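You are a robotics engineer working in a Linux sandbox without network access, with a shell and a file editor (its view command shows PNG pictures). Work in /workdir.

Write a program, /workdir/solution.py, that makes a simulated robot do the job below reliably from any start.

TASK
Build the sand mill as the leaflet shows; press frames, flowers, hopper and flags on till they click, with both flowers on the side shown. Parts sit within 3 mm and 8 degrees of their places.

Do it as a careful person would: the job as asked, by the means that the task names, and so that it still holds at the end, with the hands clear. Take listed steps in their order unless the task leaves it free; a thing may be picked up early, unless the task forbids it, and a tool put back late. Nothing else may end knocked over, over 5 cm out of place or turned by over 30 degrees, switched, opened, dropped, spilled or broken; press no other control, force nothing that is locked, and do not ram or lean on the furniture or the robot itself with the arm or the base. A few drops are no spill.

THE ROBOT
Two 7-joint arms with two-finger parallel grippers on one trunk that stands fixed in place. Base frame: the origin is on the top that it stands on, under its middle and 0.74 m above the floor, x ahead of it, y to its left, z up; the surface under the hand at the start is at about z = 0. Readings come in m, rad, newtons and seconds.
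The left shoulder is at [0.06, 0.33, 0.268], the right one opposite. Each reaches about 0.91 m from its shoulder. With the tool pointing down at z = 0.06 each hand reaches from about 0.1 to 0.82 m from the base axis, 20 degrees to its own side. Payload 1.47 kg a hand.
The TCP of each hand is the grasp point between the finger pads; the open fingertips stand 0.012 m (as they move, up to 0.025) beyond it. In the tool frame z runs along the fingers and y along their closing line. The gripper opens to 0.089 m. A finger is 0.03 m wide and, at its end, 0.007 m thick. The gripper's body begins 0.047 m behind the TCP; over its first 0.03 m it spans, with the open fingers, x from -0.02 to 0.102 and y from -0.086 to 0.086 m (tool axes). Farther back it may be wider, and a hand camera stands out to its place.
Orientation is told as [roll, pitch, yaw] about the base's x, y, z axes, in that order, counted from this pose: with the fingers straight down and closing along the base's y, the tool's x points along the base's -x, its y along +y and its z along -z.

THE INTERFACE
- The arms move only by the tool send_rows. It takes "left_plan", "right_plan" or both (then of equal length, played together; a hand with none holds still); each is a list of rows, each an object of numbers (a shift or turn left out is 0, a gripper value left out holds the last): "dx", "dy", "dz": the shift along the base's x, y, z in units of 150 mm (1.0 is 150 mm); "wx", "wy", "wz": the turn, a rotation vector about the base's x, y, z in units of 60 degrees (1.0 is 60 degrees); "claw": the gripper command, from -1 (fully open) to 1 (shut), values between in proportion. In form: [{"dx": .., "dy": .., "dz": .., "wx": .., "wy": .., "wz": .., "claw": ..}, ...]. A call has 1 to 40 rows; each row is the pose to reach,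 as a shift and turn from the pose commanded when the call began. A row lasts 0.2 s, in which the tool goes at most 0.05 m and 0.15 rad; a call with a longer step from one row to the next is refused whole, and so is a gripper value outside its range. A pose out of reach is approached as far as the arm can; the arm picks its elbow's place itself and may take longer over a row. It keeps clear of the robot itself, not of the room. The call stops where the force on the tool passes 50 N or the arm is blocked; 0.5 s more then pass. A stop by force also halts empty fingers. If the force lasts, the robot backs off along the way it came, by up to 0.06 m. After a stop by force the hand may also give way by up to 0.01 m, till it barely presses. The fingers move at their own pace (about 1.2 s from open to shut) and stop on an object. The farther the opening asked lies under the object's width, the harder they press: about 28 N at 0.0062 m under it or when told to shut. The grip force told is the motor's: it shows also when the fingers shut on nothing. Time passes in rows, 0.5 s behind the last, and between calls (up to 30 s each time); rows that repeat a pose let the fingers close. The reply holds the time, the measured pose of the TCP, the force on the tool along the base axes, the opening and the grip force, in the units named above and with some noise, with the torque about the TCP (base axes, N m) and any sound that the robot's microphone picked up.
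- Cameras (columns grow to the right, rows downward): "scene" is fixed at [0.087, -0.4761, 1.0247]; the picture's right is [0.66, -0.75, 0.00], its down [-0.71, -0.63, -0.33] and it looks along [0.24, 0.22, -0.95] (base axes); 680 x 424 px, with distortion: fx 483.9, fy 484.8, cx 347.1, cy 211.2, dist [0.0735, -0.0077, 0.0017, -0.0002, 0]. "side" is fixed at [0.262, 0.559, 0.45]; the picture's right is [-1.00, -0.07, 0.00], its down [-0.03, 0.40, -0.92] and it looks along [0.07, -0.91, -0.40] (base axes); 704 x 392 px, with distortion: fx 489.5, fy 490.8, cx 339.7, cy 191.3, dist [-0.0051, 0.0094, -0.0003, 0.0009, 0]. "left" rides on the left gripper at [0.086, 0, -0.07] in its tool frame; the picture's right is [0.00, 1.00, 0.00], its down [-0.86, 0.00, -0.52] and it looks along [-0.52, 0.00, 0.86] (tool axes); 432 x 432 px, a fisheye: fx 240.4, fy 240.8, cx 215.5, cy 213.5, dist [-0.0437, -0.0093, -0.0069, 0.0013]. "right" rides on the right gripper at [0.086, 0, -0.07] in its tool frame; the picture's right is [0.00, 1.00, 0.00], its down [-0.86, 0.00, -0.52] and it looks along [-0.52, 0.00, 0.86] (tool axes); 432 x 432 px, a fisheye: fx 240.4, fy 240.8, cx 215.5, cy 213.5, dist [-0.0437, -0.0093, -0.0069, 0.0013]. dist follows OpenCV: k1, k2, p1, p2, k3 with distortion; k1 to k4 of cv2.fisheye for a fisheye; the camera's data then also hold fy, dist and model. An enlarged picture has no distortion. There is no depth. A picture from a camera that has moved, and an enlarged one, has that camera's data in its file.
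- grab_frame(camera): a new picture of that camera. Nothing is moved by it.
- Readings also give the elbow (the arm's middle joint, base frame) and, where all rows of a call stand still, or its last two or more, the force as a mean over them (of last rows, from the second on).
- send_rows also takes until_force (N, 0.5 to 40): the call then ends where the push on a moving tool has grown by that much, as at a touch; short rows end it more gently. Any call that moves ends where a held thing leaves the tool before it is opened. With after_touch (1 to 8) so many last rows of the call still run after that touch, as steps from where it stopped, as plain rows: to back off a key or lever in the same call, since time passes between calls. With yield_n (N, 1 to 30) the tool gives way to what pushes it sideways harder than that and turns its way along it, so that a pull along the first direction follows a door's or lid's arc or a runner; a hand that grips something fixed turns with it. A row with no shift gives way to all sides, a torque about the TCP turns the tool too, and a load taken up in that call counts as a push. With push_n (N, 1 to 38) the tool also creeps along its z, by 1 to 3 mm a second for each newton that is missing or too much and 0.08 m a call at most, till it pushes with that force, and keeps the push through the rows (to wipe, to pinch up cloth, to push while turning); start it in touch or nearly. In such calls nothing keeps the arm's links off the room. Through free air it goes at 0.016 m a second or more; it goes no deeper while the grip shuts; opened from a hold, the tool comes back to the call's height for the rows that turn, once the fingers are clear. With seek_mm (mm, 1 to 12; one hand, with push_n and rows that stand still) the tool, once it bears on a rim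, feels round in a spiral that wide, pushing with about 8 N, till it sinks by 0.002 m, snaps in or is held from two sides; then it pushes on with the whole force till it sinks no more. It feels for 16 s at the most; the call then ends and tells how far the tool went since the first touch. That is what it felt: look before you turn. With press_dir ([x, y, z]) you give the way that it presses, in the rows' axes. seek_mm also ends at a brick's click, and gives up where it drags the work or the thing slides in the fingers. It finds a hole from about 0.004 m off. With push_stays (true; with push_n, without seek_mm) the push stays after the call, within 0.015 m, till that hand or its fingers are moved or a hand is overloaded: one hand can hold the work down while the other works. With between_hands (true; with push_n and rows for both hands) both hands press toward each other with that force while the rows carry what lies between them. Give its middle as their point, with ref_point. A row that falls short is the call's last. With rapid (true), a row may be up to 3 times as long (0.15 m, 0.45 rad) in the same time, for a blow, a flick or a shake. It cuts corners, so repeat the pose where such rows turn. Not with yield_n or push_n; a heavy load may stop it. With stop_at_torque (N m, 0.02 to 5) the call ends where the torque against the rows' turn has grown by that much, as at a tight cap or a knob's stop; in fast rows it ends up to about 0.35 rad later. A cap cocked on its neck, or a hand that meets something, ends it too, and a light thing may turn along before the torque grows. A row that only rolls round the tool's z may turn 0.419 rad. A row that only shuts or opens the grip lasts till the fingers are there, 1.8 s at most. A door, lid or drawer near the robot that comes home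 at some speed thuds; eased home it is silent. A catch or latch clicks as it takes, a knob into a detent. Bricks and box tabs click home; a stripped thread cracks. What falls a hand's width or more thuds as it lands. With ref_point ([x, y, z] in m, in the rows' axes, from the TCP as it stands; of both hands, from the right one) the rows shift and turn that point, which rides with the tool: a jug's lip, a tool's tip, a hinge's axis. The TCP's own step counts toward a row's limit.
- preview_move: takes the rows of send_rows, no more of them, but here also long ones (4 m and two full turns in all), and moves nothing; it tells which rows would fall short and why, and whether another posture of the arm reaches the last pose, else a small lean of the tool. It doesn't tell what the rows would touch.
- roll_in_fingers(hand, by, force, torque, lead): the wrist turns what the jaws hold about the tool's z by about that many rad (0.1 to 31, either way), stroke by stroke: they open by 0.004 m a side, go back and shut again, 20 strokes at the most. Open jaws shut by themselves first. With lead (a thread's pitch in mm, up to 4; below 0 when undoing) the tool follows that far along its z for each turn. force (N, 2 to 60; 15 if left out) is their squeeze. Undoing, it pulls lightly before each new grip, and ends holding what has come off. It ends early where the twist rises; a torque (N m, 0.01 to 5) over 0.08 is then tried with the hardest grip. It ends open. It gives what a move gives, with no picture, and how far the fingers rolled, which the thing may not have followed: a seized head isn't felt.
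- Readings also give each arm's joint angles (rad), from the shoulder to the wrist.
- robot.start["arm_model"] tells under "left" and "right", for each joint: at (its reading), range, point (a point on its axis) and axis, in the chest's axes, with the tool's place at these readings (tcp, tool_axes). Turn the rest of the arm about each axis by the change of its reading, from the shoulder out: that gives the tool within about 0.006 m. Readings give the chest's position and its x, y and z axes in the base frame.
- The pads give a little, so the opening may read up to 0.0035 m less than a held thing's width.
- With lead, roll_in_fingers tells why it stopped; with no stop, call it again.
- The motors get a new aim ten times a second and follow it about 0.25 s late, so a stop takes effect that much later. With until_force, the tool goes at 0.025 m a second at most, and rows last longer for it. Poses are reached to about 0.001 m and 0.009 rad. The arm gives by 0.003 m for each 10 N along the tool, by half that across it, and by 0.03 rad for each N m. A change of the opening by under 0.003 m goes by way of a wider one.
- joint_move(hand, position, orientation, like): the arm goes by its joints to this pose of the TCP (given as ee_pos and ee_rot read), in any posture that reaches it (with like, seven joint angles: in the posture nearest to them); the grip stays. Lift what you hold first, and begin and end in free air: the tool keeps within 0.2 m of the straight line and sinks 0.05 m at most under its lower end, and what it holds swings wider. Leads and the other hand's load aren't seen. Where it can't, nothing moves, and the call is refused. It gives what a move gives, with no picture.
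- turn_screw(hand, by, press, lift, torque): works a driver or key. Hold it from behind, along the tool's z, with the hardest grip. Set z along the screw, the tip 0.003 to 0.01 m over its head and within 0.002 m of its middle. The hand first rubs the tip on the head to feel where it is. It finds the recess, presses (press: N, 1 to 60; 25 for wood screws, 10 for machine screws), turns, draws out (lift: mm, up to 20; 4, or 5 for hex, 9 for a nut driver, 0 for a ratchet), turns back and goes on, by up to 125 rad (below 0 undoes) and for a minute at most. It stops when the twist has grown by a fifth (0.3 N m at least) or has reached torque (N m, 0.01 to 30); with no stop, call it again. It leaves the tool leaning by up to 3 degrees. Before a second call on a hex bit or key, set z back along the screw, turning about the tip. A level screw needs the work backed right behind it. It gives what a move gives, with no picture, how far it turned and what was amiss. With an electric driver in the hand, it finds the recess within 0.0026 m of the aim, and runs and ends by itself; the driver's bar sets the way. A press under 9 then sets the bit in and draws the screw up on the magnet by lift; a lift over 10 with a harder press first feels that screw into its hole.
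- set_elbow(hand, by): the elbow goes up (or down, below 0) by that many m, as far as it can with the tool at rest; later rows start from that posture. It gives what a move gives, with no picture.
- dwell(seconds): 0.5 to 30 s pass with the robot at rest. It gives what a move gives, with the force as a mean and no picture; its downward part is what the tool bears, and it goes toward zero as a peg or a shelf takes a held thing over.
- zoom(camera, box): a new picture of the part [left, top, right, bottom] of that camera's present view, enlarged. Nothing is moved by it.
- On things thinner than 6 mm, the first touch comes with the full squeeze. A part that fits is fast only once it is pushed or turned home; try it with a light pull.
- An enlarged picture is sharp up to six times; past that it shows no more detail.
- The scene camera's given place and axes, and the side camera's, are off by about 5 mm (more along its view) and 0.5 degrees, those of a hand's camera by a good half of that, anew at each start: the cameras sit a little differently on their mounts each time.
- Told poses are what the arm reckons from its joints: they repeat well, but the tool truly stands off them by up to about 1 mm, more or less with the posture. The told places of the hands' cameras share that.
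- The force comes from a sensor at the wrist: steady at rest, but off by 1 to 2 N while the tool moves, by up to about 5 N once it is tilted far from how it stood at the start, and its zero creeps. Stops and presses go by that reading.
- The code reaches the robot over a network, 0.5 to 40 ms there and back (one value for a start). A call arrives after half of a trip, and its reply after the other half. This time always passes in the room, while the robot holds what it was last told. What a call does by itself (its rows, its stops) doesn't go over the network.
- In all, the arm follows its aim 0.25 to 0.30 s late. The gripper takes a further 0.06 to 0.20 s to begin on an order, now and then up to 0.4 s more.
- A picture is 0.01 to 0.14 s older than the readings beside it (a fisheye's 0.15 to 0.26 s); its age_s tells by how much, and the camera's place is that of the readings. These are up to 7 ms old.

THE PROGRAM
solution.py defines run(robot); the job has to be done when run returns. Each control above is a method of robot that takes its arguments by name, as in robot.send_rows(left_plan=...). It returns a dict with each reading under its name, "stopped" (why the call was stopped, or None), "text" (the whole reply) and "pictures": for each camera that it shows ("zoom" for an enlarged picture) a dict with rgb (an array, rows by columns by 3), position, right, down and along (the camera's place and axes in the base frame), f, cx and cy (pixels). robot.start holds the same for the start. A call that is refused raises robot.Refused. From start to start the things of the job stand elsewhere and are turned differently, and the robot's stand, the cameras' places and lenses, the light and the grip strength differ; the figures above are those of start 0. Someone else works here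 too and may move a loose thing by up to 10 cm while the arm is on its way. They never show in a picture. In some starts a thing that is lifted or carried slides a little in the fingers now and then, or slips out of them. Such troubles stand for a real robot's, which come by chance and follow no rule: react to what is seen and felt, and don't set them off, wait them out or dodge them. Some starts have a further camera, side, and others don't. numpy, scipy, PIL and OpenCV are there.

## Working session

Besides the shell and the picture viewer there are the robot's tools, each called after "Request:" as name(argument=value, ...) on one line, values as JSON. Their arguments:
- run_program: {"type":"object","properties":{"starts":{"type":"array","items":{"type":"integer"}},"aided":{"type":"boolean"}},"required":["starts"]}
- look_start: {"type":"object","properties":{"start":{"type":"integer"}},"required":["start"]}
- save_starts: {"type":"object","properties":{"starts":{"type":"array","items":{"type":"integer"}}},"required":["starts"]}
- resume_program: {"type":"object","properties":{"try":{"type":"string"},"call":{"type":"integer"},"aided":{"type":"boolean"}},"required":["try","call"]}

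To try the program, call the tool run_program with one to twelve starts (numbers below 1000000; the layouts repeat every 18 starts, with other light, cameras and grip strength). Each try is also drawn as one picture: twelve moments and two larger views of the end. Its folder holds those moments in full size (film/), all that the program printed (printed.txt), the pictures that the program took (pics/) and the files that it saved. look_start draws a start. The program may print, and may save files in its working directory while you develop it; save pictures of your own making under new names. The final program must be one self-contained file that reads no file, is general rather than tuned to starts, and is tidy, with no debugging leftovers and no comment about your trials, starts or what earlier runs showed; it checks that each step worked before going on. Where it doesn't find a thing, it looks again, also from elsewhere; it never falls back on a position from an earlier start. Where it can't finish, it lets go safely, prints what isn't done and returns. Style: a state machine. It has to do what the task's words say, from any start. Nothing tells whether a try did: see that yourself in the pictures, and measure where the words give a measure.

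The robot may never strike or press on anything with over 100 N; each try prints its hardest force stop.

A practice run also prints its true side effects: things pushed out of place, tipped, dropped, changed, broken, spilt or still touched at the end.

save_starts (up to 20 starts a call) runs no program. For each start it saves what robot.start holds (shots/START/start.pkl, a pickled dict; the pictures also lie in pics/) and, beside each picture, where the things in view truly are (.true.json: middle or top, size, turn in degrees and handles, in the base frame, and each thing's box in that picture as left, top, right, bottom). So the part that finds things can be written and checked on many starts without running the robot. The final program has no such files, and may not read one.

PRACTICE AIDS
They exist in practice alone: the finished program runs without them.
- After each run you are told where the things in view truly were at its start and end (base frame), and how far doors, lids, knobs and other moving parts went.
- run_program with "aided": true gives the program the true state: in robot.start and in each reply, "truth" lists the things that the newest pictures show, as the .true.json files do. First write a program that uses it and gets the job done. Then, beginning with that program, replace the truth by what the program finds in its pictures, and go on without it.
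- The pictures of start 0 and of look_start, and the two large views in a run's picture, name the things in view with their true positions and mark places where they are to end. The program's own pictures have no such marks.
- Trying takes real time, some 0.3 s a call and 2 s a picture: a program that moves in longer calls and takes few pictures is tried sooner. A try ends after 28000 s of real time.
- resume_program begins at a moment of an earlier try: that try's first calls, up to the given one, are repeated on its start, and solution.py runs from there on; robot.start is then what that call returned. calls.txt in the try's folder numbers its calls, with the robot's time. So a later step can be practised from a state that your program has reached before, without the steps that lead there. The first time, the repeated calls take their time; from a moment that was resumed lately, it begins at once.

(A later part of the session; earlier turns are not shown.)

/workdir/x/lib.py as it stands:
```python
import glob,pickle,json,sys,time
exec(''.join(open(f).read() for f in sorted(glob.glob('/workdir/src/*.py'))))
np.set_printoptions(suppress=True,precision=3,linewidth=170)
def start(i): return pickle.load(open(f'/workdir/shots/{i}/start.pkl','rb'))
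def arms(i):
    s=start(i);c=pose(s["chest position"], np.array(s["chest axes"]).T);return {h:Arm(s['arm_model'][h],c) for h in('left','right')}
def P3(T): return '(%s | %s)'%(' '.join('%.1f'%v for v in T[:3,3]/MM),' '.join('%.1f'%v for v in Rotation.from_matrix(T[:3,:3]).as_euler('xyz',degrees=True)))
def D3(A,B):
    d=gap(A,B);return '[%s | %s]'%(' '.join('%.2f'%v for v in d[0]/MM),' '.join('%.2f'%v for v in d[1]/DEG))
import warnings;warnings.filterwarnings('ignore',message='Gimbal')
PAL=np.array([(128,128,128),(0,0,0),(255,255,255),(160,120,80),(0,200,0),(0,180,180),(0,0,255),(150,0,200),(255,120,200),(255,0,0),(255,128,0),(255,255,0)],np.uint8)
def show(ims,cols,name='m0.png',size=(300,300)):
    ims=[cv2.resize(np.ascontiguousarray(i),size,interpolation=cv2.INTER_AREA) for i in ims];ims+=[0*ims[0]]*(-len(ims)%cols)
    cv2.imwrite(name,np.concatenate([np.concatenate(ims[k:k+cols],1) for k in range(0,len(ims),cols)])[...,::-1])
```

```bash
cd /workdir && cat src/l_look.py src/m_job.py
```

```text
# ---------------------------------------------------------------------------
# Looking
# ---------------------------------------------------------------------------

IN_FINGERS = (2, 0.5, 3, 0.7, 2.5, 2)             # how a held part may be off, in the tool's axes
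IN_MILL = (1.5, 1.5, 0.3, 0.03, 0.03, 1)          # how the parts of the mill may be off together
OTHER_ARM = (1.5, 1.5, 1.5, 0.2, 0.2, 0.2)        # how one arm may be off the other
# For each hand the stations of a survey: x of the spot looked at and the azimuth of the look.
STATIONS = {"left": ((0.4, 0), (0.2, 150), (0.2, -140), (0.33, -70)),
            "right": ((0.2, -150), (0.4, 20), (0.18, 140), (0.33, -50))}


class Eyes:
    """Keeps the world's model true to the pictures."""

    def __init__(self, rig, world):
        self.rig, self.world = rig, world
        self.surveys = 0
        self.stale = True   # whether something has gone astray since the last survey

    def close_views(self, points, worker=None, margin=8 * MM):
        """Enlarged views of the points from both hands. Places in them count as the working hand reckons them."""
        views = []
        for hand in self.rig.hands:
            view = self.rig.close_view(hand, points, margin)
            if view:
                view.sigma = OTHER_ARM if hand.other is worker else view.sigma
                views.append(view)
        return views

    def stations(self):
        """Take the hands from station to station over the table, and yield the hand that has got to one."""
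        world, (left, right) = self.world, self.rig.hands
        middle = (world.low[1] + 0.35) / 2
        visit(world, left, [left.looking(np.array([0.3, 0.25, 0]), azimuth, 70, 0.48) for azimuth in (-20, 20, -60)])
        for hand, ys in ((right, np.linspace(middle, world.low[1] + 0.2, 4)), (left, np.linspace(0.3, middle + 0.1, 4))):
            for y, (x, azimuth) in zip(ys, STATIONS[hand.name]):
                azimuth += 50 * self.surveys
                if visit(world, hand, [hand.looking(np.array([x, y, 0]), azimuth + aside, elevation, 0.46 / math.sin(elevation * DEG))
                                       for aside in (0, 30, -30, 60, -60) for elevation in (72, 62)]):
                    yield hand

    def green_view(self, hand, view):
        """An enlarged picture of the largest green patch in a hand's view."""
        boxes = cv2.connectedComponentsWithStats(view.mask("green").astype(np.uint8))[2][1:]
        if not len(boxes):
            return []
        left, top, width, height, _ = boxes[boxes[:, 4].argmax()].tolist()
        box = np.clip([left - 12, top - 12, left + width + 12, top + height + 12], 0, view.size[0])
        return [self.rig.picture("zoom", hand, box=box.tolist())]

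    def calibrate(self, base, wide, close):
        """Learn how the hands' cameras sit, from the base seen from all round and from each hand's own fingers."""
        bodies = [body_of(base, 5)] + [Body([(FINGERS, hand.first_pose)], (0.3, 0.2, 0.4, 0.2, 0.2, 0.2), only_in=hand.first_view)
                                       for hand in self.rig.hands]
        for views, reach in ((wide, 8 * MM), (close, 3 * MM), (close, 1.5 * MM)):
            fit(bodies, views + [hand.first_view for hand in self.rig.hands], reach=reach,
                cameras=[hand.camera for hand in self.rig.hands])
            bodies[0] = best_fit(BASE, [bodies[0].pose, bodies[0].pose @ turn(EZ * math.pi)], views, [])
        base.pose = bodies[0].pose

    def survey(self):
        """Look the whole table over, and find the mill and the loose parts."""
        world, wide, close = self.world, [], []
        for hand in self.stations():
            wide.append(self.rig.wide_view(hand))
            close += [] if world.fixtures else self.green_view(hand, wide[-1])
        self.surveys += 1
        if len(wide) < 4:
            raise Lost("the hands could not get round the table")
        if not world.fixtures:
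            world.low, world.high = table_corners(wide)
        region = (VOLUME[..., 2] < 0.11) & (world.wall_gaps(VOLUME) > 0) & (VOLUME[..., 0] > world.low[0]) & (VOLUME[..., 1] < 0.55)
        for hand in self.rig.hands:
            region &= np.linalg.norm((VOLUME - hand.arm.shoulder)[..., :2], axis=-1) > 0.07
        for part in world.mill:
            region |= np.linalg.norm(VOLUME - part.middle, axis=-1) < 0.1
        if not world.fixtures:
            base = Finder(wide, region).find(BASE)
            if not base:
                raise Lost("the base was not found")
            self.calibrate(base, wide, close)
            world.loose = [base]
        finder = Finder(wide, region, self.close_views)
        self.take_stock(finder)
        if not world.fixtures:
            self.find_fixtures(finder)
        self.stale = False

    def take_stock(self, finder):
        """Keep what is still where it was, and search for the rest of the kit."""
        world = self.world
        if world.mill and not finder.confirms(world.mill[0], world.mill[1:]):
            base = finder.find(BASE)
            if not base:
                raise Lost("the base was not found")
            world.site = finder.found.pop().pose
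        for part in world.mill + [part for part in world.loose if finder.confirms(part, world.without(part).things)]:
            finder.note(part)
        known = [part.kind for part in finder.found + [hand.load for hand in self.rig.hands if hand.load]]
        missing = [kind.name for kind in KIT for _ in range(kind.count - known.count(kind)) if not finder.find(kind)]
        world.loose = finder.found[len(world.mill):]
        if missing and (self.surveys < 2 or not world.fixtures):
            raise Lost("not found: " + ", ".join(missing))

    def find_fixtures(self, finder):
        """Place the leaflet, the holders of the frames and of the tools, and whatever else stands about."""
        world = self.world
        places = {kind: [part.pose[:3, 3] * (1, 1, 0) for part in world.loose if part.kind is kind] for kind in KIT}
        rack = Part(RACK, pose(np.mean(places[TALL_FRAME] + places[SHORT_FRAME], 0)))
        stand = Part(STAND, pose(np.mean(places[SPADE] + places[RAKE], 0)))
        world.fixtures = [finder.leaflet(world.loose[0]), rack, stand]
        finder.note(world.fixtures[0])
        world.clutter = finder.clutter((0.16, world.low[1] + 0.03), world.high - 0.03)
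        world.ground = 0.0

    def measure(self, bodies, views, others):
        """Fit the bodies, and make sure that the pictures do show them there."""
        for reach in (3 * MM, 7 * MM):
            fit(bodies, views, others, reach)
            cover = triangles_of([piece for body in bodies for piece in body.pieces] + others)
            doubtful = [body for body in bodies if body.score < 0.45 or colour_share(body.pieces, views, cover) < 0.6]
            if not doubtful:
                return
        raise Lost(f"the {doubtful[0].pieces[0][0].name} is not where it was expected")

    def locate(self, hand, part):
        """Measure a loose part's pose anew for the hand that is above it."""
        body = body_of(part)
        self.measure([body], self.close_views(part.skin, hand, 12 * MM), near(self.world.without(part).things, part.middle, 0.2))
        part.pose = body.pose

    def held(self, hand):
        return Body([(hand.load.kind, hand.pose @ hand.hold)], IN_FINGERS, hand.pose @ shift(z=15 * MM))

    def offered(self, hand):
        """The pose of the part that the other hand holds out, as this hand reckons it."""
        body = self.held(hand.other)
        body.sigma = np.hypot(body.sigma, 1)
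        self.measure([body], self.close_views(apply(body.pose, hand.other.load.kind.skin), hand, 12 * MM), [])
        return body.pose

    def bearers(self, seat, site):
        """What bears a seat as a body, and the rest of the mill."""
        filled = [other for other in self.world.seats if other.filled]
        body = Body([(other.kind, site @ other.local) for other in seat.bearers], IN_MILL, pose((site @ seat.local)[:3, 3]))
        return body, [(other.kind, site @ other.local) for other in filled if other not in seat.bearers and other is not seat]

    def sight(self, hand, seat, site):
        """Measure how a hand holds its part. Returns the site that the seat's bearers tell."""
        held, (bearers, rest) = self.held(hand), self.bearers(seat, site)
        points = np.r_[apply(held.pose, seat.kind.skin), apply(site @ seat.local, seat.kind.skin)]
        self.measure([held, bearers], self.close_views(points, hand, 30 * MM), rest)
        hand.hold = inv(hand.pose) @ held.pose
        return bearers.pose @ inv(seat.bearers[0].local)

    def inspect(self, hand, seat):
        """Measure the part that should be in a seat. Returns it, and the site that its bearers tell."""
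        part, (bearers, rest) = self.world.seated(seat), self.bearers(seat, self.world.site)
        body = Body([part.piece], (2, 2, 2, 3, 3, 3))
        self.measure([body, bearers], self.close_views(part.skin, hand, 30 * MM), rest)
        return Part(seat.kind, body.pose), bearers.pose @ inv(seat.bearers[0].local)

    def watch(self, hand, pieces, avoid):
        """Put a hand where it sees the pieces well, from another side than the working hand does."""
        worker = hand.other
        points = np.concatenate([apply(T, kind.skin[spread(kind.skin, kind.radius / 5)]) for kind, T in pieces])
        target = points.mean(0)
        cover = np.r_[triangles_of(pieces + near(self.world.things, target, 0.2)),
                      apply(worker.pose, box_triangles(gripper_boxes(worker.width)))]
        first_ray = unit(target - (worker.pose @ worker.mount)[:3, 3])

        def merit(tool):
            view = hand.view_from(tool)
            view.balls, ray = worker.arm.balls(worker.posture), target - view.eye
            ahead = unit(ray) @ view.pose[:3, 2] > math.cos(20 * DEG)
            crossing = min(0.8, norm(np.cross(unit(ray), first_ray)))
            return ahead * view.shows(points, cover).mean() * crossing / max(0.35, norm(ray))

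        tools = [hand.looking(target, azimuth, elevation, distance) for azimuth in (-90, -60, -120, -30, -150, -5)
                 for elevation in (20, 32, 45) for distance in (0.34, 0.26, 0.42)]
        merits = np.array([merit(tool) for tool in tools])
        present = 1.4 * merit(hand.pose)
        visit(self.world, hand, [tools[i] for i in np.argsort(-merits) if merits[i] > present], avoid)


# ---------------------------------------------------------------------------
# The job
# ---------------------------------------------------------------------------

MOST_TROUBLES = 24


class State(Enum):
    SURVEY = auto()
    PLAN = auto()
    PICK_UP = auto()
    HAND_OVER = auto()
    PUT_DOWN = auto()
    INSERT = auto()
    INSPECT = auto()
    PRESS_HOME = auto()
    RECOVER = auto()
    FINISH = auto()


class Job:
    """The state machine. Each state's method does its step, checks it and returns the next state."""

    def __init__(self, robot):
        self.rig = Rig(robot)
        self.hands = self.rig.hands
        self.world = World([hand.first_view for hand in self.hands] + [View(robot.start["pictures"]["scene"], Camera())])
        self.eyes = Eyes(self.rig, self.world)
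        self.errand = None
        self.troubles = 0

    def run(self, state):
        while state:
            try:
                state = getattr(self, state.name.lower())()
            except Trouble as trouble:
                print(f"{state.name}: {trouble}")
                self.troubles += 1
                self.eyes.stale |= isinstance(trouble, Lost)
                state = State.RECOVER if self.troubles < MOST_TROUBLES else State.FINISH

    # Steps that the states share

    def open_joints(self):
        return max(0, sum(seat.filled and seat.clicks for seat in self.world.seats) - self.rig.clicks)

    def with_load(self):
        """The next state while a hand holds the errand's part."""
        if self.errand.failures > 2:
            self.errand.seat = None
        if self.errand.seat is None or self.errand.part.kind is BASE:
            return State.PUT_DOWN
        return State.HAND_OVER if self.errand.handed_over else State.INSERT

    def enter(self, hand, poses):
        """Go to the first of the poses, to work along the others."""
        path = reach(self.world, hand, poses)
        hand.exit = poses[0]
        return path

    def leave(self, hand, step=10 * MM):
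        hand.glide(hand.exit, step)
        hand.exit = None

    def close_on(self, hand, part, grasp):
        """Feel in to the grasp and shut the fingers on the part."""
        tool = part.pose @ grasp.tool
        hand.glide(backed(tool, 40 * MM))
        if hand.feel(tool, 4, 3 * MM) > 3 * MM:
            raise Lost(f"the fingers met something on their way to the {part.kind.name}")
        hand.grip(0)
        if not grasp.closed_at(hand.width):
            hand.grip(grasp.opening)
            raise Lost(f"the fingers did not close on the {part.kind.name}")
        hand.load, hand.hold = part, inv(hand.pose) @ part.pose

    def let_go(self, hand, opening, back=BACK):
        hand.grip(opening)
        hand.load, hand.exit = None, backed(hand.pose, back)
        hand.lift_off(opening)
        self.leave(hand)

    def back_up(self, hand, seat):
        """Set a hand's shut fingertips against the short end of the axle that a flower goes on."""
        tool = Planner(self.world, self.hands, None).backing(hand, seat)
        hand.grip(0)
        self.enter(hand, [backed(tool), tool])
        hand.glide(backed(tool, 30 * MM))
        tool = self.eyes.inspect(hand, seat.bearers[0])[1] @ inv(self.world.site) @ tool
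        hand.glide(backed(tool, 6 * MM), 5 * MM)
        hand.glide(tool, 0.7 * MM)
        return hand

    def press(self, hand, way, most, done, backer=None, rocking=()):
        """Press along the way without drifting, ever harder, till it is done or the force is at its most.

        A backer holds still against the push. With the most force, the hand also tries the rocking shifts.
        """
        sides = {hand: way, backer: -way} if backer else {hand: way}
        self.rig.call("dwell", seconds=0.5)
        starts, zero, force, depth = {h: h.aim for h in sides}, hand.force, 0.0, 0.0
        rocking = list(rocking)
        for _ in range(14 + len(rocking)):
            at_most = force > 0.9 * most
            if done() or depth > 7 * MM or at_most and not rocking:
                break
            load, onward = min(1.35 * force + 1.2, most), way * (depth + 0.4 * MM) + (rocking.pop() if at_most else 0)
            self.rig.step({h: h.bearing(moved(starts[h], onward * (h is hand)), side * load) for h, side in sides.items()})
            force, depth = max(0.0, (zero - hand.force) @ way), gap(starts[hand], hand.pose)[0] @ way

    # The states

    def survey(self):
        self.eyes.survey()
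        world = self.world
        if any(hand.load for hand in self.hands):
            return self.with_load()
        if not world.mill:
            base = next(part for part in world.loose if part.kind is BASE)
            world.site = choose_site(world, self.hands, base)
            if world.site is base.pose:
                world.loose.remove(base)
                world.seats[0].filled = True
        return State.PLAN

    def plan(self):
        if not self.world.open_seats:
            return State.PRESS_HOME
        self.errand = next_errand(self.world, self.hands)
        return State.PICK_UP

    def pick_up(self):
        part, hand, grasp = self.errand.part, self.errand.hand, self.errand.grasp
        planner = Planner(self.world, self.hands, part)
        tool, lift = part.pose @ grasp.tool, planner.lift()
        hand.grip(grasp.opening)
        self.enter(hand, [backed(tool), tool, moved(tool, lift)])
        planned = part.pose
        self.eyes.locate(hand, part)
        part.pose = part.kind.nearest_twin(part.pose, planned)
        grasp = min(grasp.twins(part), key=lambda twin: norm(gap(tool, part.pose @ twin.tool)[1]))
        if not planner.fits(part.pose @ grasp.tool, grasp, lift):
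            raise Trouble(f"seen from close by, the {part.kind.name} needs another grasp")
        self.close_on(hand, part, grasp)
        self.world.loose.remove(part)
        hand.exit = moved(hand.aim, lift)
        hand.glide(moved(hand.aim, 25 * MM * EZ), 5 * MM)
        self.leave(hand, 20 * MM)
        return self.with_load()

    def hand_over(self):
        part, giver, taker = self.errand.part, self.errand.hand, self.errand.hand.other
        planner = Planner(self.world, self.hands, part)
        given = replace(self.errand.grasp, tool=inv(giver.hold))
        meeting = planner.meeting(giver, given, planner.takings(taker, self.errand.seat))
        if not meeting:
            raise Trouble(f"the hands cannot meet with the {part.kind.name}")
        grasp, part.pose = meeting
        giving, taking = part.pose @ given.tool, part.pose @ grasp.tool
        taker.grip(grasp.opening)
        reach(self.world, giver, [giving, backed(giving, 1.5 * BACK)])
        self.enter(taker, [backed(taking, 1.5 * BACK)])
        taker.glide(backed(taking, 45 * MM))
        part.pose = self.eyes.offered(taker)
        self.close_on(taker, part, grasp)
        self.errand = replace(self.errand, hand=taker, grasp=grasp, handed_over=False)
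        taker.exit = None
        self.let_go(giver, given.opening, 1.5 * BACK)
        return State.INSERT

    def put_down(self):
        part, hand, seat = self.errand.part, self.errand.hand, self.errand.seat
        grasp = replace(self.errand.grasp, tool=inv(hand.hold))
        part.pose = hand.pose @ hand.hold
        goal = self.world.site if seat else Planner(self.world, self.hands, part).spot(hand, grasp)
        if goal is None:
            raise Trouble(f"there is no place to put the {part.kind.name} down")
        tool = goal @ grasp.tool
        self.enter(hand, [moved(tool, HOVER * EZ), tool, backed(tool)])
        hand.feel(moved(tool, -1 * MM * EZ), 3, 2 * MM)
        part.pose = laid_down(part.kind, hand.pose @ hand.hold)
        self.world.loose.append(part)
        self.let_go(hand, grasp.opening)
        self.eyes.locate(hand, part)
        if seat:
            self.world.loose.remove(part)
            self.world.site, seat.filled = part.pose, True
        return State.PLAN

    def insert(self):
        world, hand, seat = self.world, self.errand.hand, self.errand.seat
        grasp = replace(self.errand.grasp, tool=inv(hand.hold))
        goal = Planner(world, self.hands, hand.load).placing(hand, self.errand.grasp, seat)[1]
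        if goal is None:
            raise Trouble(f"the {hand.name} hand cannot get the {seat.kind.name} to its seat")
        site, way = world.site, world.way_out(seat)
        local = inv(site) @ goal

        def tool(out):
            return moved(site @ local, way * out) @ inv(hand.hold)

        path = self.enter(hand, [tool(seat.free + HOVER), tool(0), backed(tool(0))])
        pieces = [(seat.kind, moved(goal, way * seat.free))] + [world.seated(bearer).piece for bearer in seat.bearers[-2:]]
        self.eyes.watch(hand.other, pieces, hand.balls(path))
        for out in (15 * MM, 4 * MM):
            hand.glide(tool(seat.free + out), 5 * MM)
            site = self.eyes.sight(hand, seat, site)
        backer = self.back_up(hand.other, seat) if seat.kind is FLOWER else None
        hand.glide(tool(seat.free + 2 * MM), 1 * MM)
        hand.exit, snaps = tool(seat.free + HOVER), self.rig.snaps
        if hand.feel(tool(seat.drop or 2 * MM)) > 1.5 * MM:
            raise Trouble(f"the {seat.kind.name} caught on its way in")
        if seat.clicks:
            self.press(hand, -way, 17, lambda: self.rig.snaps > snaps, backer)
        if backer:
            self.rig.step({hand: hand.pose, backer: backer.pose})
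        self.let_go(hand, grasp.opening)
        if backer:
            self.leave(backer)
        return State.INSPECT

    def inspect(self):
        seat = self.errand.seat
        part, site = self.eyes.inspect(self.errand.hand, seat)
        off, angle = seat.kind.miss(part.pose, site @ seat.local)
        if seat.bearers[0].kind is BASE:
            self.world.site = laid_down(BASE, site)
        if off > 2.8 * MM or angle > 7 * DEG:
            self.world.loose.append(part)
            raise Trouble(f"the {seat.kind.name} sits {off / MM:.1f} mm and {angle / DEG:.0f} degrees off")
        seat.filled = True
        return State.PLAN

    def press_home(self):
        """Joints of the tower that came open under later work are pressed shut through the hopper's rim."""
        if not self.open_joints():
            return State.FINISH
        world, opening = self.world, 45 * MM
        seat = next(seat for seat in world.seats if seat.kind is HOPPER)
        above_rim = shift(z=49.5 * MM + tip_reach(opening))
        planner = Planner(world, self.hands, None)
        options = [(planner.strain(hand, [backed(tool), tool]) + RANDOM.random() / 2, hand, tool) for hand in self.hands
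                   for tool in world.seated(seat).pose @ above_rim @ ROOF.twins @ TOOL_DOWN]
        _, hand, tool = min(options, key=lambda option: option[0])
        hand.grip(opening)
        self.enter(hand, [backed(tool), tool])
        hand.glide(backed(tool, 25 * MM))
        tool = moved(tool, gap(world.seated(seat).pose, self.eyes.inspect(hand, seat)[0].pose)[0])
        hand.glide(backed(tool, 4 * MM), 5 * MM)
        hand.glide(tool, 1 * MM)
        rocking = np.array([(0, 0), (0, -1), (0, 1), (-1, 0), (1, 0)]) * MM @ world.site[:3, :2].T
        self.press(hand, -EZ, 40, lambda: not self.open_joints(), rocking=rocking)
        hand.lift_off(opening + 4 * MM)
        self.leave(hand)
        if self.open_joints():
            raise Trouble(f"{self.open_joints()} of the joints are still open")
        return State.FINISH

    def recover(self):
        """Get the hands out, then try again, put the load down or look the table over."""
        for hand in self.hands:
            if hand.load and not self.errand.grasp.closed_at(hand.width):
                hand.load, self.eyes.stale = None, True
                hand.grip(self.errand.grasp.opening)
            if hand.exit is not None:
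                hand.exit, way_out = None, hand.exit
                hand.glide(way_out, 10 * MM)
        if not any(hand.load for hand in self.hands):
            return State.SURVEY if self.eyes.stale else State.PLAN
        self.errand.failures += 1
        if self.errand.failures % 2 == 0 and self.eyes.stale:
            return State.SURVEY
        return self.with_load()

    def finish(self):
        return None


def run(robot):
    Job(robot).run(State.SURVEY)
```

```bash
cd /workdir && cat x/dev.py x/mk.py x/pl.py x/ld.py o4.sh
```

```text
# ---- dev harness: logging, picture dumps, resume support
import builtins, pickle, time as _time, os, traceback, base64, zlib, warnings
warnings.filterwarnings('ignore',message='Gimbal');np.set_printoptions(suppress=True,precision=2,linewidth=200)
_f=open('out.txt','w')
def log(*a): builtins.print(*a,file=_f,flush=True)
def print(*a): log('!!',*a);builtins.print(*a)
def P3(T): return '(%s | %s)'%(' '.join('%.1f'%v for v in T[:3,3]/MM),' '.join('%.1f'%v for v in Rotation.from_matrix(T[:3,:3]).as_euler('xyz',degrees=True)))
def D3(A,B):
    d=gap(A,B);return '[%s | %s]'%(' '.join('%.1f'%v for v in d[0]/MM),' '.join('%.1f'%v for v in d[1]/DEG))
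CAP=[1100,900];_call=Rig.call;_N=[0];_last=[_time.process_time()];JOB=[None]
def _logged(self,control,**k):
    CAP[0]-=1
    if CAP[0]<0 or _time.process_time()>CAP[1]: raise RuntimeError('CAP')
    cpu=_time.process_time()-_last[0]
    try: r=_call(self,control,**k)
    except Trouble as e:
        log('   REFUSED',control,e);raise
    _N[0]+=1;_last[0]=_time.process_time()
    s=f"   #{_N[0]} t={self.readings['clock']} cpu {cpu:.1f} {control} {k.get('camera','')}"+' '.join(f'{a}={b}' for a,b in k.items() if a in('until_force','push_n','seek_mm','yield_n','push_stays'))
    for H in self.hands:
        h=H.name
        if k.get('hand')==h or h+'_plan' in k:
            s+=f" {h} {P3(H.pose@TOOL_DOWN)} F{r[h+'_wrist_force']} w{r[h+'_width']*1000:.1f}/{r[h+'_finger_force']:.0f}"
            if control=='joint_move': s+=" q["+' '.join('%.2f'%a for a in H.posture)+f"] dq {np.abs(H.posture-k['like']).max():.2f}"
    ex=[l for l in r['text'].split('\n') if l and not l.startswith(('left_','right_','chest','clock','left joints','right joints','truth','head pan'))] if control not in('zoom','grab_frame') else re.findall('heard.*',r['text'])
    if control not in('dwell','zoom') or ex: log(s,*ex)
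    return r
Rig.call=_logged
_K=[0];_views=[None]
def dump(bodies,others):
    _K[0]+=1;ims=[];cover=triangles_of([p for b in bodies for p in b.pieces]+list(others))
    for v in _views[0][:4]:
        im=v.rgb.copy()
        for b in bodies:
            for u in v.project(Matches(v,b,cover,.001).points): cv2.circle(im,tuple(np.round(u*16).astype(int).tolist()),6,(255,0,255) if b.pieces[0][0].colour not in('pink','purple','red') else (0,255,0),-1,cv2.LINE_AA,4)
        ims.append(cv2.resize(im,(432,432)))
    if ims: cv2.imwrite(f'fit{_K[0]:03d}.jpg',np.concatenate(ims+[0*ims[0]]*(2-len(ims)),1)[...,::-1])
    return cover
_measure=Eyes.measure
def measure(self,bodies,views,others):
    before=[b.pose for b in bodies]
    try: _measure(self,bodies,views,others)
    finally:
        cover=dump(bodies,others)
        for b,T in zip(bodies,before): log(f'  fit{_K[0]}',b.pieces[0][0].name,'s %.2f c %.2f n %d v%d'%(b.score,colour_share(b.pieces,views,cover),b.points,len(views)),P3(b.pose),'moved',D3(T,b.pose))
Eyes.measure=measure
def _wrap(cls,name,after):
    f=getattr(cls,name)
    def g(self,*a,**k):
        r=f(self,*a,**k);after(self,r,*a);return r
    setattr(cls,name,g)
_wrap(Eyes,'calibrate',lambda s,r,*a:[log('  CAM',h.name,P3(h.camera.error)) for h in s.rig.hands])
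_wrap(Eyes,'sight',lambda s,r,h,*a:log('  HOLD',P3(h.hold)))
_wrap(Eyes,'inspect',lambda s,r,h,seat:log('  CHECK',seat.kind.name,'%.1f mm %.1f deg'%tuple(np.array(seat.kind.miss(r[0].pose,r[1]@seat.local))/(MM,DEG)),P3(inv(r[1])@r[0].pose)))
def _found(s,r,kind):
    log('  FIND',kind.name,r and P3(r.pose),DEBUG);DEBUG.clear()
_wrap(Finder,'find',_found)
_SV=[]
def _keep(s,r,pic,hand):
    if not JOB[0].world.fixtures: _SV.append((hand.name,pic,r.triangles.astype(np.float32),r.balls));pickle.dump(_SV,open('sv.pkl','wb'))
_wrap(Rig,'view',_keep)
_KINDS={k.name:k for k in KIT+[RACK,STAND,LEAFLET]};SNAP={}
def snapshot(J,state):
    W=J.world;pp=lambda L:[(p.kind.name,p.pose) for p in L];e=J.errand
    SNAP['static']=dict(low=W.low,high=W.high,clutter=W.clutter.astype(np.float16),fixtures=pp(W.fixtures))
    SNAP.setdefault(_N[0],dict(state=state,site=W.site,filled=[s.filled for s in W.seats],loose=pp(W.loose),clicks=J.rig.clicks,surveys=J.eyes.surveys,
      readings={k:v for k,v in J.rig.readings.items() if k.startswith(('left_','right_'))},
      hands=[(h.camera.error,h.camera.gains,h.aim,h.hold,bool(h.load)) for h in J.hands],
      errand=e and (pp([e.part])[0],W.loose.index(e.part) if e.part in W.loose else None,J.hands.index(e.hand),vars(e.grasp),e.seat and W.seats.index(e.seat),e.handed_over)))
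    pickle.dump(SNAP,open('snap.pkl','wb'))
def restore(J,S,s):
    W=J.world;pp=lambda L:[Part(_KINDS[n],T) for n,T in L]
    W.low,W.high,W.clutter,W.fixtures,W.ground=S['low'],S['high'],S['clutter'].astype(float),pp(S['fixtures']),0.
    W.site,W.loose,J.rig.snaps,J.eyes.surveys=s['site'],pp(s['loose']),s['clicks'],s['surveys']
    for a,b in zip(W.seats,s['filled']): a.filled=b
    e=s['errand']
    if e: J.errand=Errand(pp([e[0]])[0] if e[1] is None else W.loose[e[1]],J.hands[e[2]],Grasp(**e[3]),None if e[4] is None else W.seats[e[4]],e[5])
    for h,(h.camera.error,h.camera.gains,h.aim,h.hold,l) in zip(J.hands,s['hands']): h.load=J.errand.part if l else None
    return State[s['state']]
HOOK=[lambda J,state:None]
def _state(st):
    f=getattr(Job,st.name.lower())
    def g(self):
        e=self.errand
        log('==',_N[0],st.name,'clicks',self.rig.clicks,*([e.part.kind.name,e.hand.name,'seat',e.seat and self.world.seats.index(e.seat),'HO'*e.handed_over,P3(e.part.pose),'lean %d'%(lean(e.part.pose@e.grasp.tool)/DEG),'cost %.1f'%e.cost] if st is State.PICK_UP else []))
        snapshot(self,st.name)
        if HOOK[0](self,st): return None
        return f(self)
    setattr(Job,st.name.lower(),g)
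for _s in State: _state(_s)
RESUME=None;MOST_TROUBLES=4
def run(robot):
    try:
        first=State.SURVEY
        if RESUME:
            S,s,_N[0]=pickle.loads(zlib.decompress(base64.b64decode(RESUME)))
            st=dict(robot.start);st.update(robot.dwell(seconds=0.5));st['pictures']={h:robot.grab_frame(camera=h)['pictures'][h] for h in('left','right')};st['pictures']['scene']=st['pictures']['left'];robot.start=st;_N[0]+=3
        J=JOB[0]=Job(robot)
        if RESUME: first=restore(J,S,s)
        J.run(first)
    except Exception: log(traceback.format_exc());builtins.print('EXC',traceback.format_exc()[-300:])
# python3 x/mk.py [extra] [run call]
import sys,glob,pickle,zlib,base64,ast
s=''.join(open(f).read() for f in sorted(glob.glob('src/*.py'))).replace('    unknowns = [*bodies','    _views[0] = list(views.values())\n    unknowns = [*bodies')+open('x/dev.py').read()
a=sys.argv[1:]
if a and not a[0][0].isdigit(): s+=open(f'x/{a.pop(0)}.py').read()
if a:
    d=glob.glob(f'runs/{a[0]}*');assert len(d)==1,d
    S=pickle.load(open(d[0]+'/snap.pkl','rb'));s+=f"\nRESUME={base64.b64encode(zlib.compress(pickle.dumps((S['static'],S[int(a[1])],int(a[1])))))!r}\n"
ast.parse(s);open('solution.py','w').write(s)
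# offline planner walk-through from x/w*.pkl or a snapshot
exec(open('/workdir/x/lib.py').read())
K={k.name:k for k in KIT+[LEAFLET,RACK,STAND]}
def walk(J):
    W=J.world;t=time.time()
    if not W.mill:
        base=next(p for p in W.loose if p.kind is BASE);W.site=choose_site(W,J.hands,base);print('site',P3(W.site),'base',P3(base.pose),'%.0fs'%(time.time()-t),flush=True)
        if W.site is base.pose: W.loose.remove(base);W.seats[0].filled=True
    out=[]
    try:
      for n in range(40):
        if not W.open_seats: break
        t=time.time();e=next_errand(W,J.hands);out.append('%s:%s%s%s(%d°,%.1f,%.0fs)'%(e.part.kind.name.split()[0],e.hand.name[0],'>HO'*e.handed_over,'' if e.seat else '>ASIDE',lean(e.part.pose@e.grasp.tool)/DEG,e.cost,time.time()-t))
        print(' ',out.pop(),end='',flush=True)
        if e.seat: W.loose.remove(e.part);e.seat.filled=True
        else: e.part.pose=Planner(W,J.hands,e.part).spot(e.hand,e.grasp)
    except Trouble as x: out.append('FAIL '+str(x))
    print(' ',*out,flush=True)
if __name__=='__main__':
  for a in sys.argv[1:]:
    if '_' in a:
        d=glob.glob(f'runs/{a}')[0];i=int(d.split('start')[1])%18;S=pickle.load(open(d+'/snap.pkl','rb'));s=[v for k,v in S.items() if k!='static' and v['state']=='PLAN'][0];S=S['static']
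        parts=s['loose']+([('base',s['site'])] if s['filled'][0] else [])+S['fixtures'];C,low,high=S['clutter'].astype(float),S['low'],S['high']
    else:
        i=int(a);parts,C,low,high=pickle.load(open(f'x/w{i}.pkl','rb'))
        sp=[T for n,T in parts if n=='spade'][0][:3,3]*(1,1,0);parts=[p for p in parts if p[0] not in('rake','spade')]
        parts+=[('spade',pose(sp+(0,0,.004))@turn(EZ*90*DEG)),('rake',pose(sp+(0,-.066,.004))@turn(EZ*90*DEG)),('stand',pose(sp-(0,.033,0))),('rack',pose(np.mean([T[:3,3]*(1,1,0) for n,T in parts if 'frame' in n],0)))]
    class Rb: start=start(i)
    J=Job(Rb);W=J.world;W.low,W.high,W.clutter,W.ground=low,high,C,0
    W.loose=[Part(K[n],T) for n,T in parts if K[n] in KIT];W.fixtures=[Part(K[n],T) for n,T in parts if K[n] not in KIT]
    print(a,end=' ')
    try: walk(J)
    except Trouble as x: print(x)
# load(run, call) -> Job restored from a snapshot
exec(open('/workdir/x/lib.py').read());exec(open('/workdir/x/why.py').read())
_d=open('/workdir/x/dev.py').read();exec(_d[_d.index('_KINDS={'):_d.index('HOOK=[')])
def load(run,call=None,state='PLAN'):
    d=sorted(glob.glob(f'/workdir/runs/{run}'))[-1];S=pickle.load(open(d+'/snap.pkl','rb'))
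    if call is None: call=[k for k,v in S.items() if k!='static' and v['state']==state][-1]
    class Rb: start=start(int(d.split('start')[1])%18)
    J=Job(Rb);restore(J,S['static'],S[call]);J.rig.readings.update(S[call]['readings']);return J
def whypick(J,part,n=6):
    P=Planner(J.world,J.hands,part);lift=P.lift();print(part.kind.name,P3(part.pose),'lift',lift[2]);k=0
    for g in GRASPS[part.kind]:
        for t in g.twins(part):
            T=part.pose@t.tool
            if lean(T)<65*DEG and k<n:
                f=P.fits(T,t,lift);print(' ',P3(T@TOOL_DOWN),'seats',g.seats,'fits',f)
                if f:
                    k+=1
                    for h in J.hands: print('  ',h.name);explain(P.spaces[h],[backed(T),T,moved(T,lift)])
    return P
# summary of runs: sh o4.sh prefix
for d in runs/$1*; do echo "--- $d"; python3 - $d <<'PY'
import sys,re
o=[];cpu=0
for l in open(sys.argv[1]+'/out.txt'):
    m=re.search(r'cpu ([\d.]+)',l);cpu+=float(m[1]) if m else 0
    if l.startswith('=='):
        w=l.split();st=w[2]
        if st=='PICK_UP': o.append('| '+w[1]+':'+re.sub(r'ight|eft|seat |frame |wheel ','',l.split(None,5)[5].split('(')[0]).strip().replace('None','ASIDE'))
        elif st not in('PLAN','INSERT','INSPECT','PUT_DOWN','HAND_OVER'): o.append(w[1]+':'+st)
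    elif 'heard' in l: o.append(l.split()[0]+'<'+','.join(re.findall('snap|pop|click|thud|crack',l.split('heard')[1]))+'>')
    elif l.startswith('!!'): o.append('\n  '+l.strip()[:150]+'\n')
    elif 'CHECK' in l: o.append('%s/%s'%re.search(r'([\d.]+) mm ([\d.]+) deg',l).groups())
    elif l.startswith('Traceback'): o.append('TRACEBACK')
print(*o,'cpu %d'%cpu)
PY
done
```

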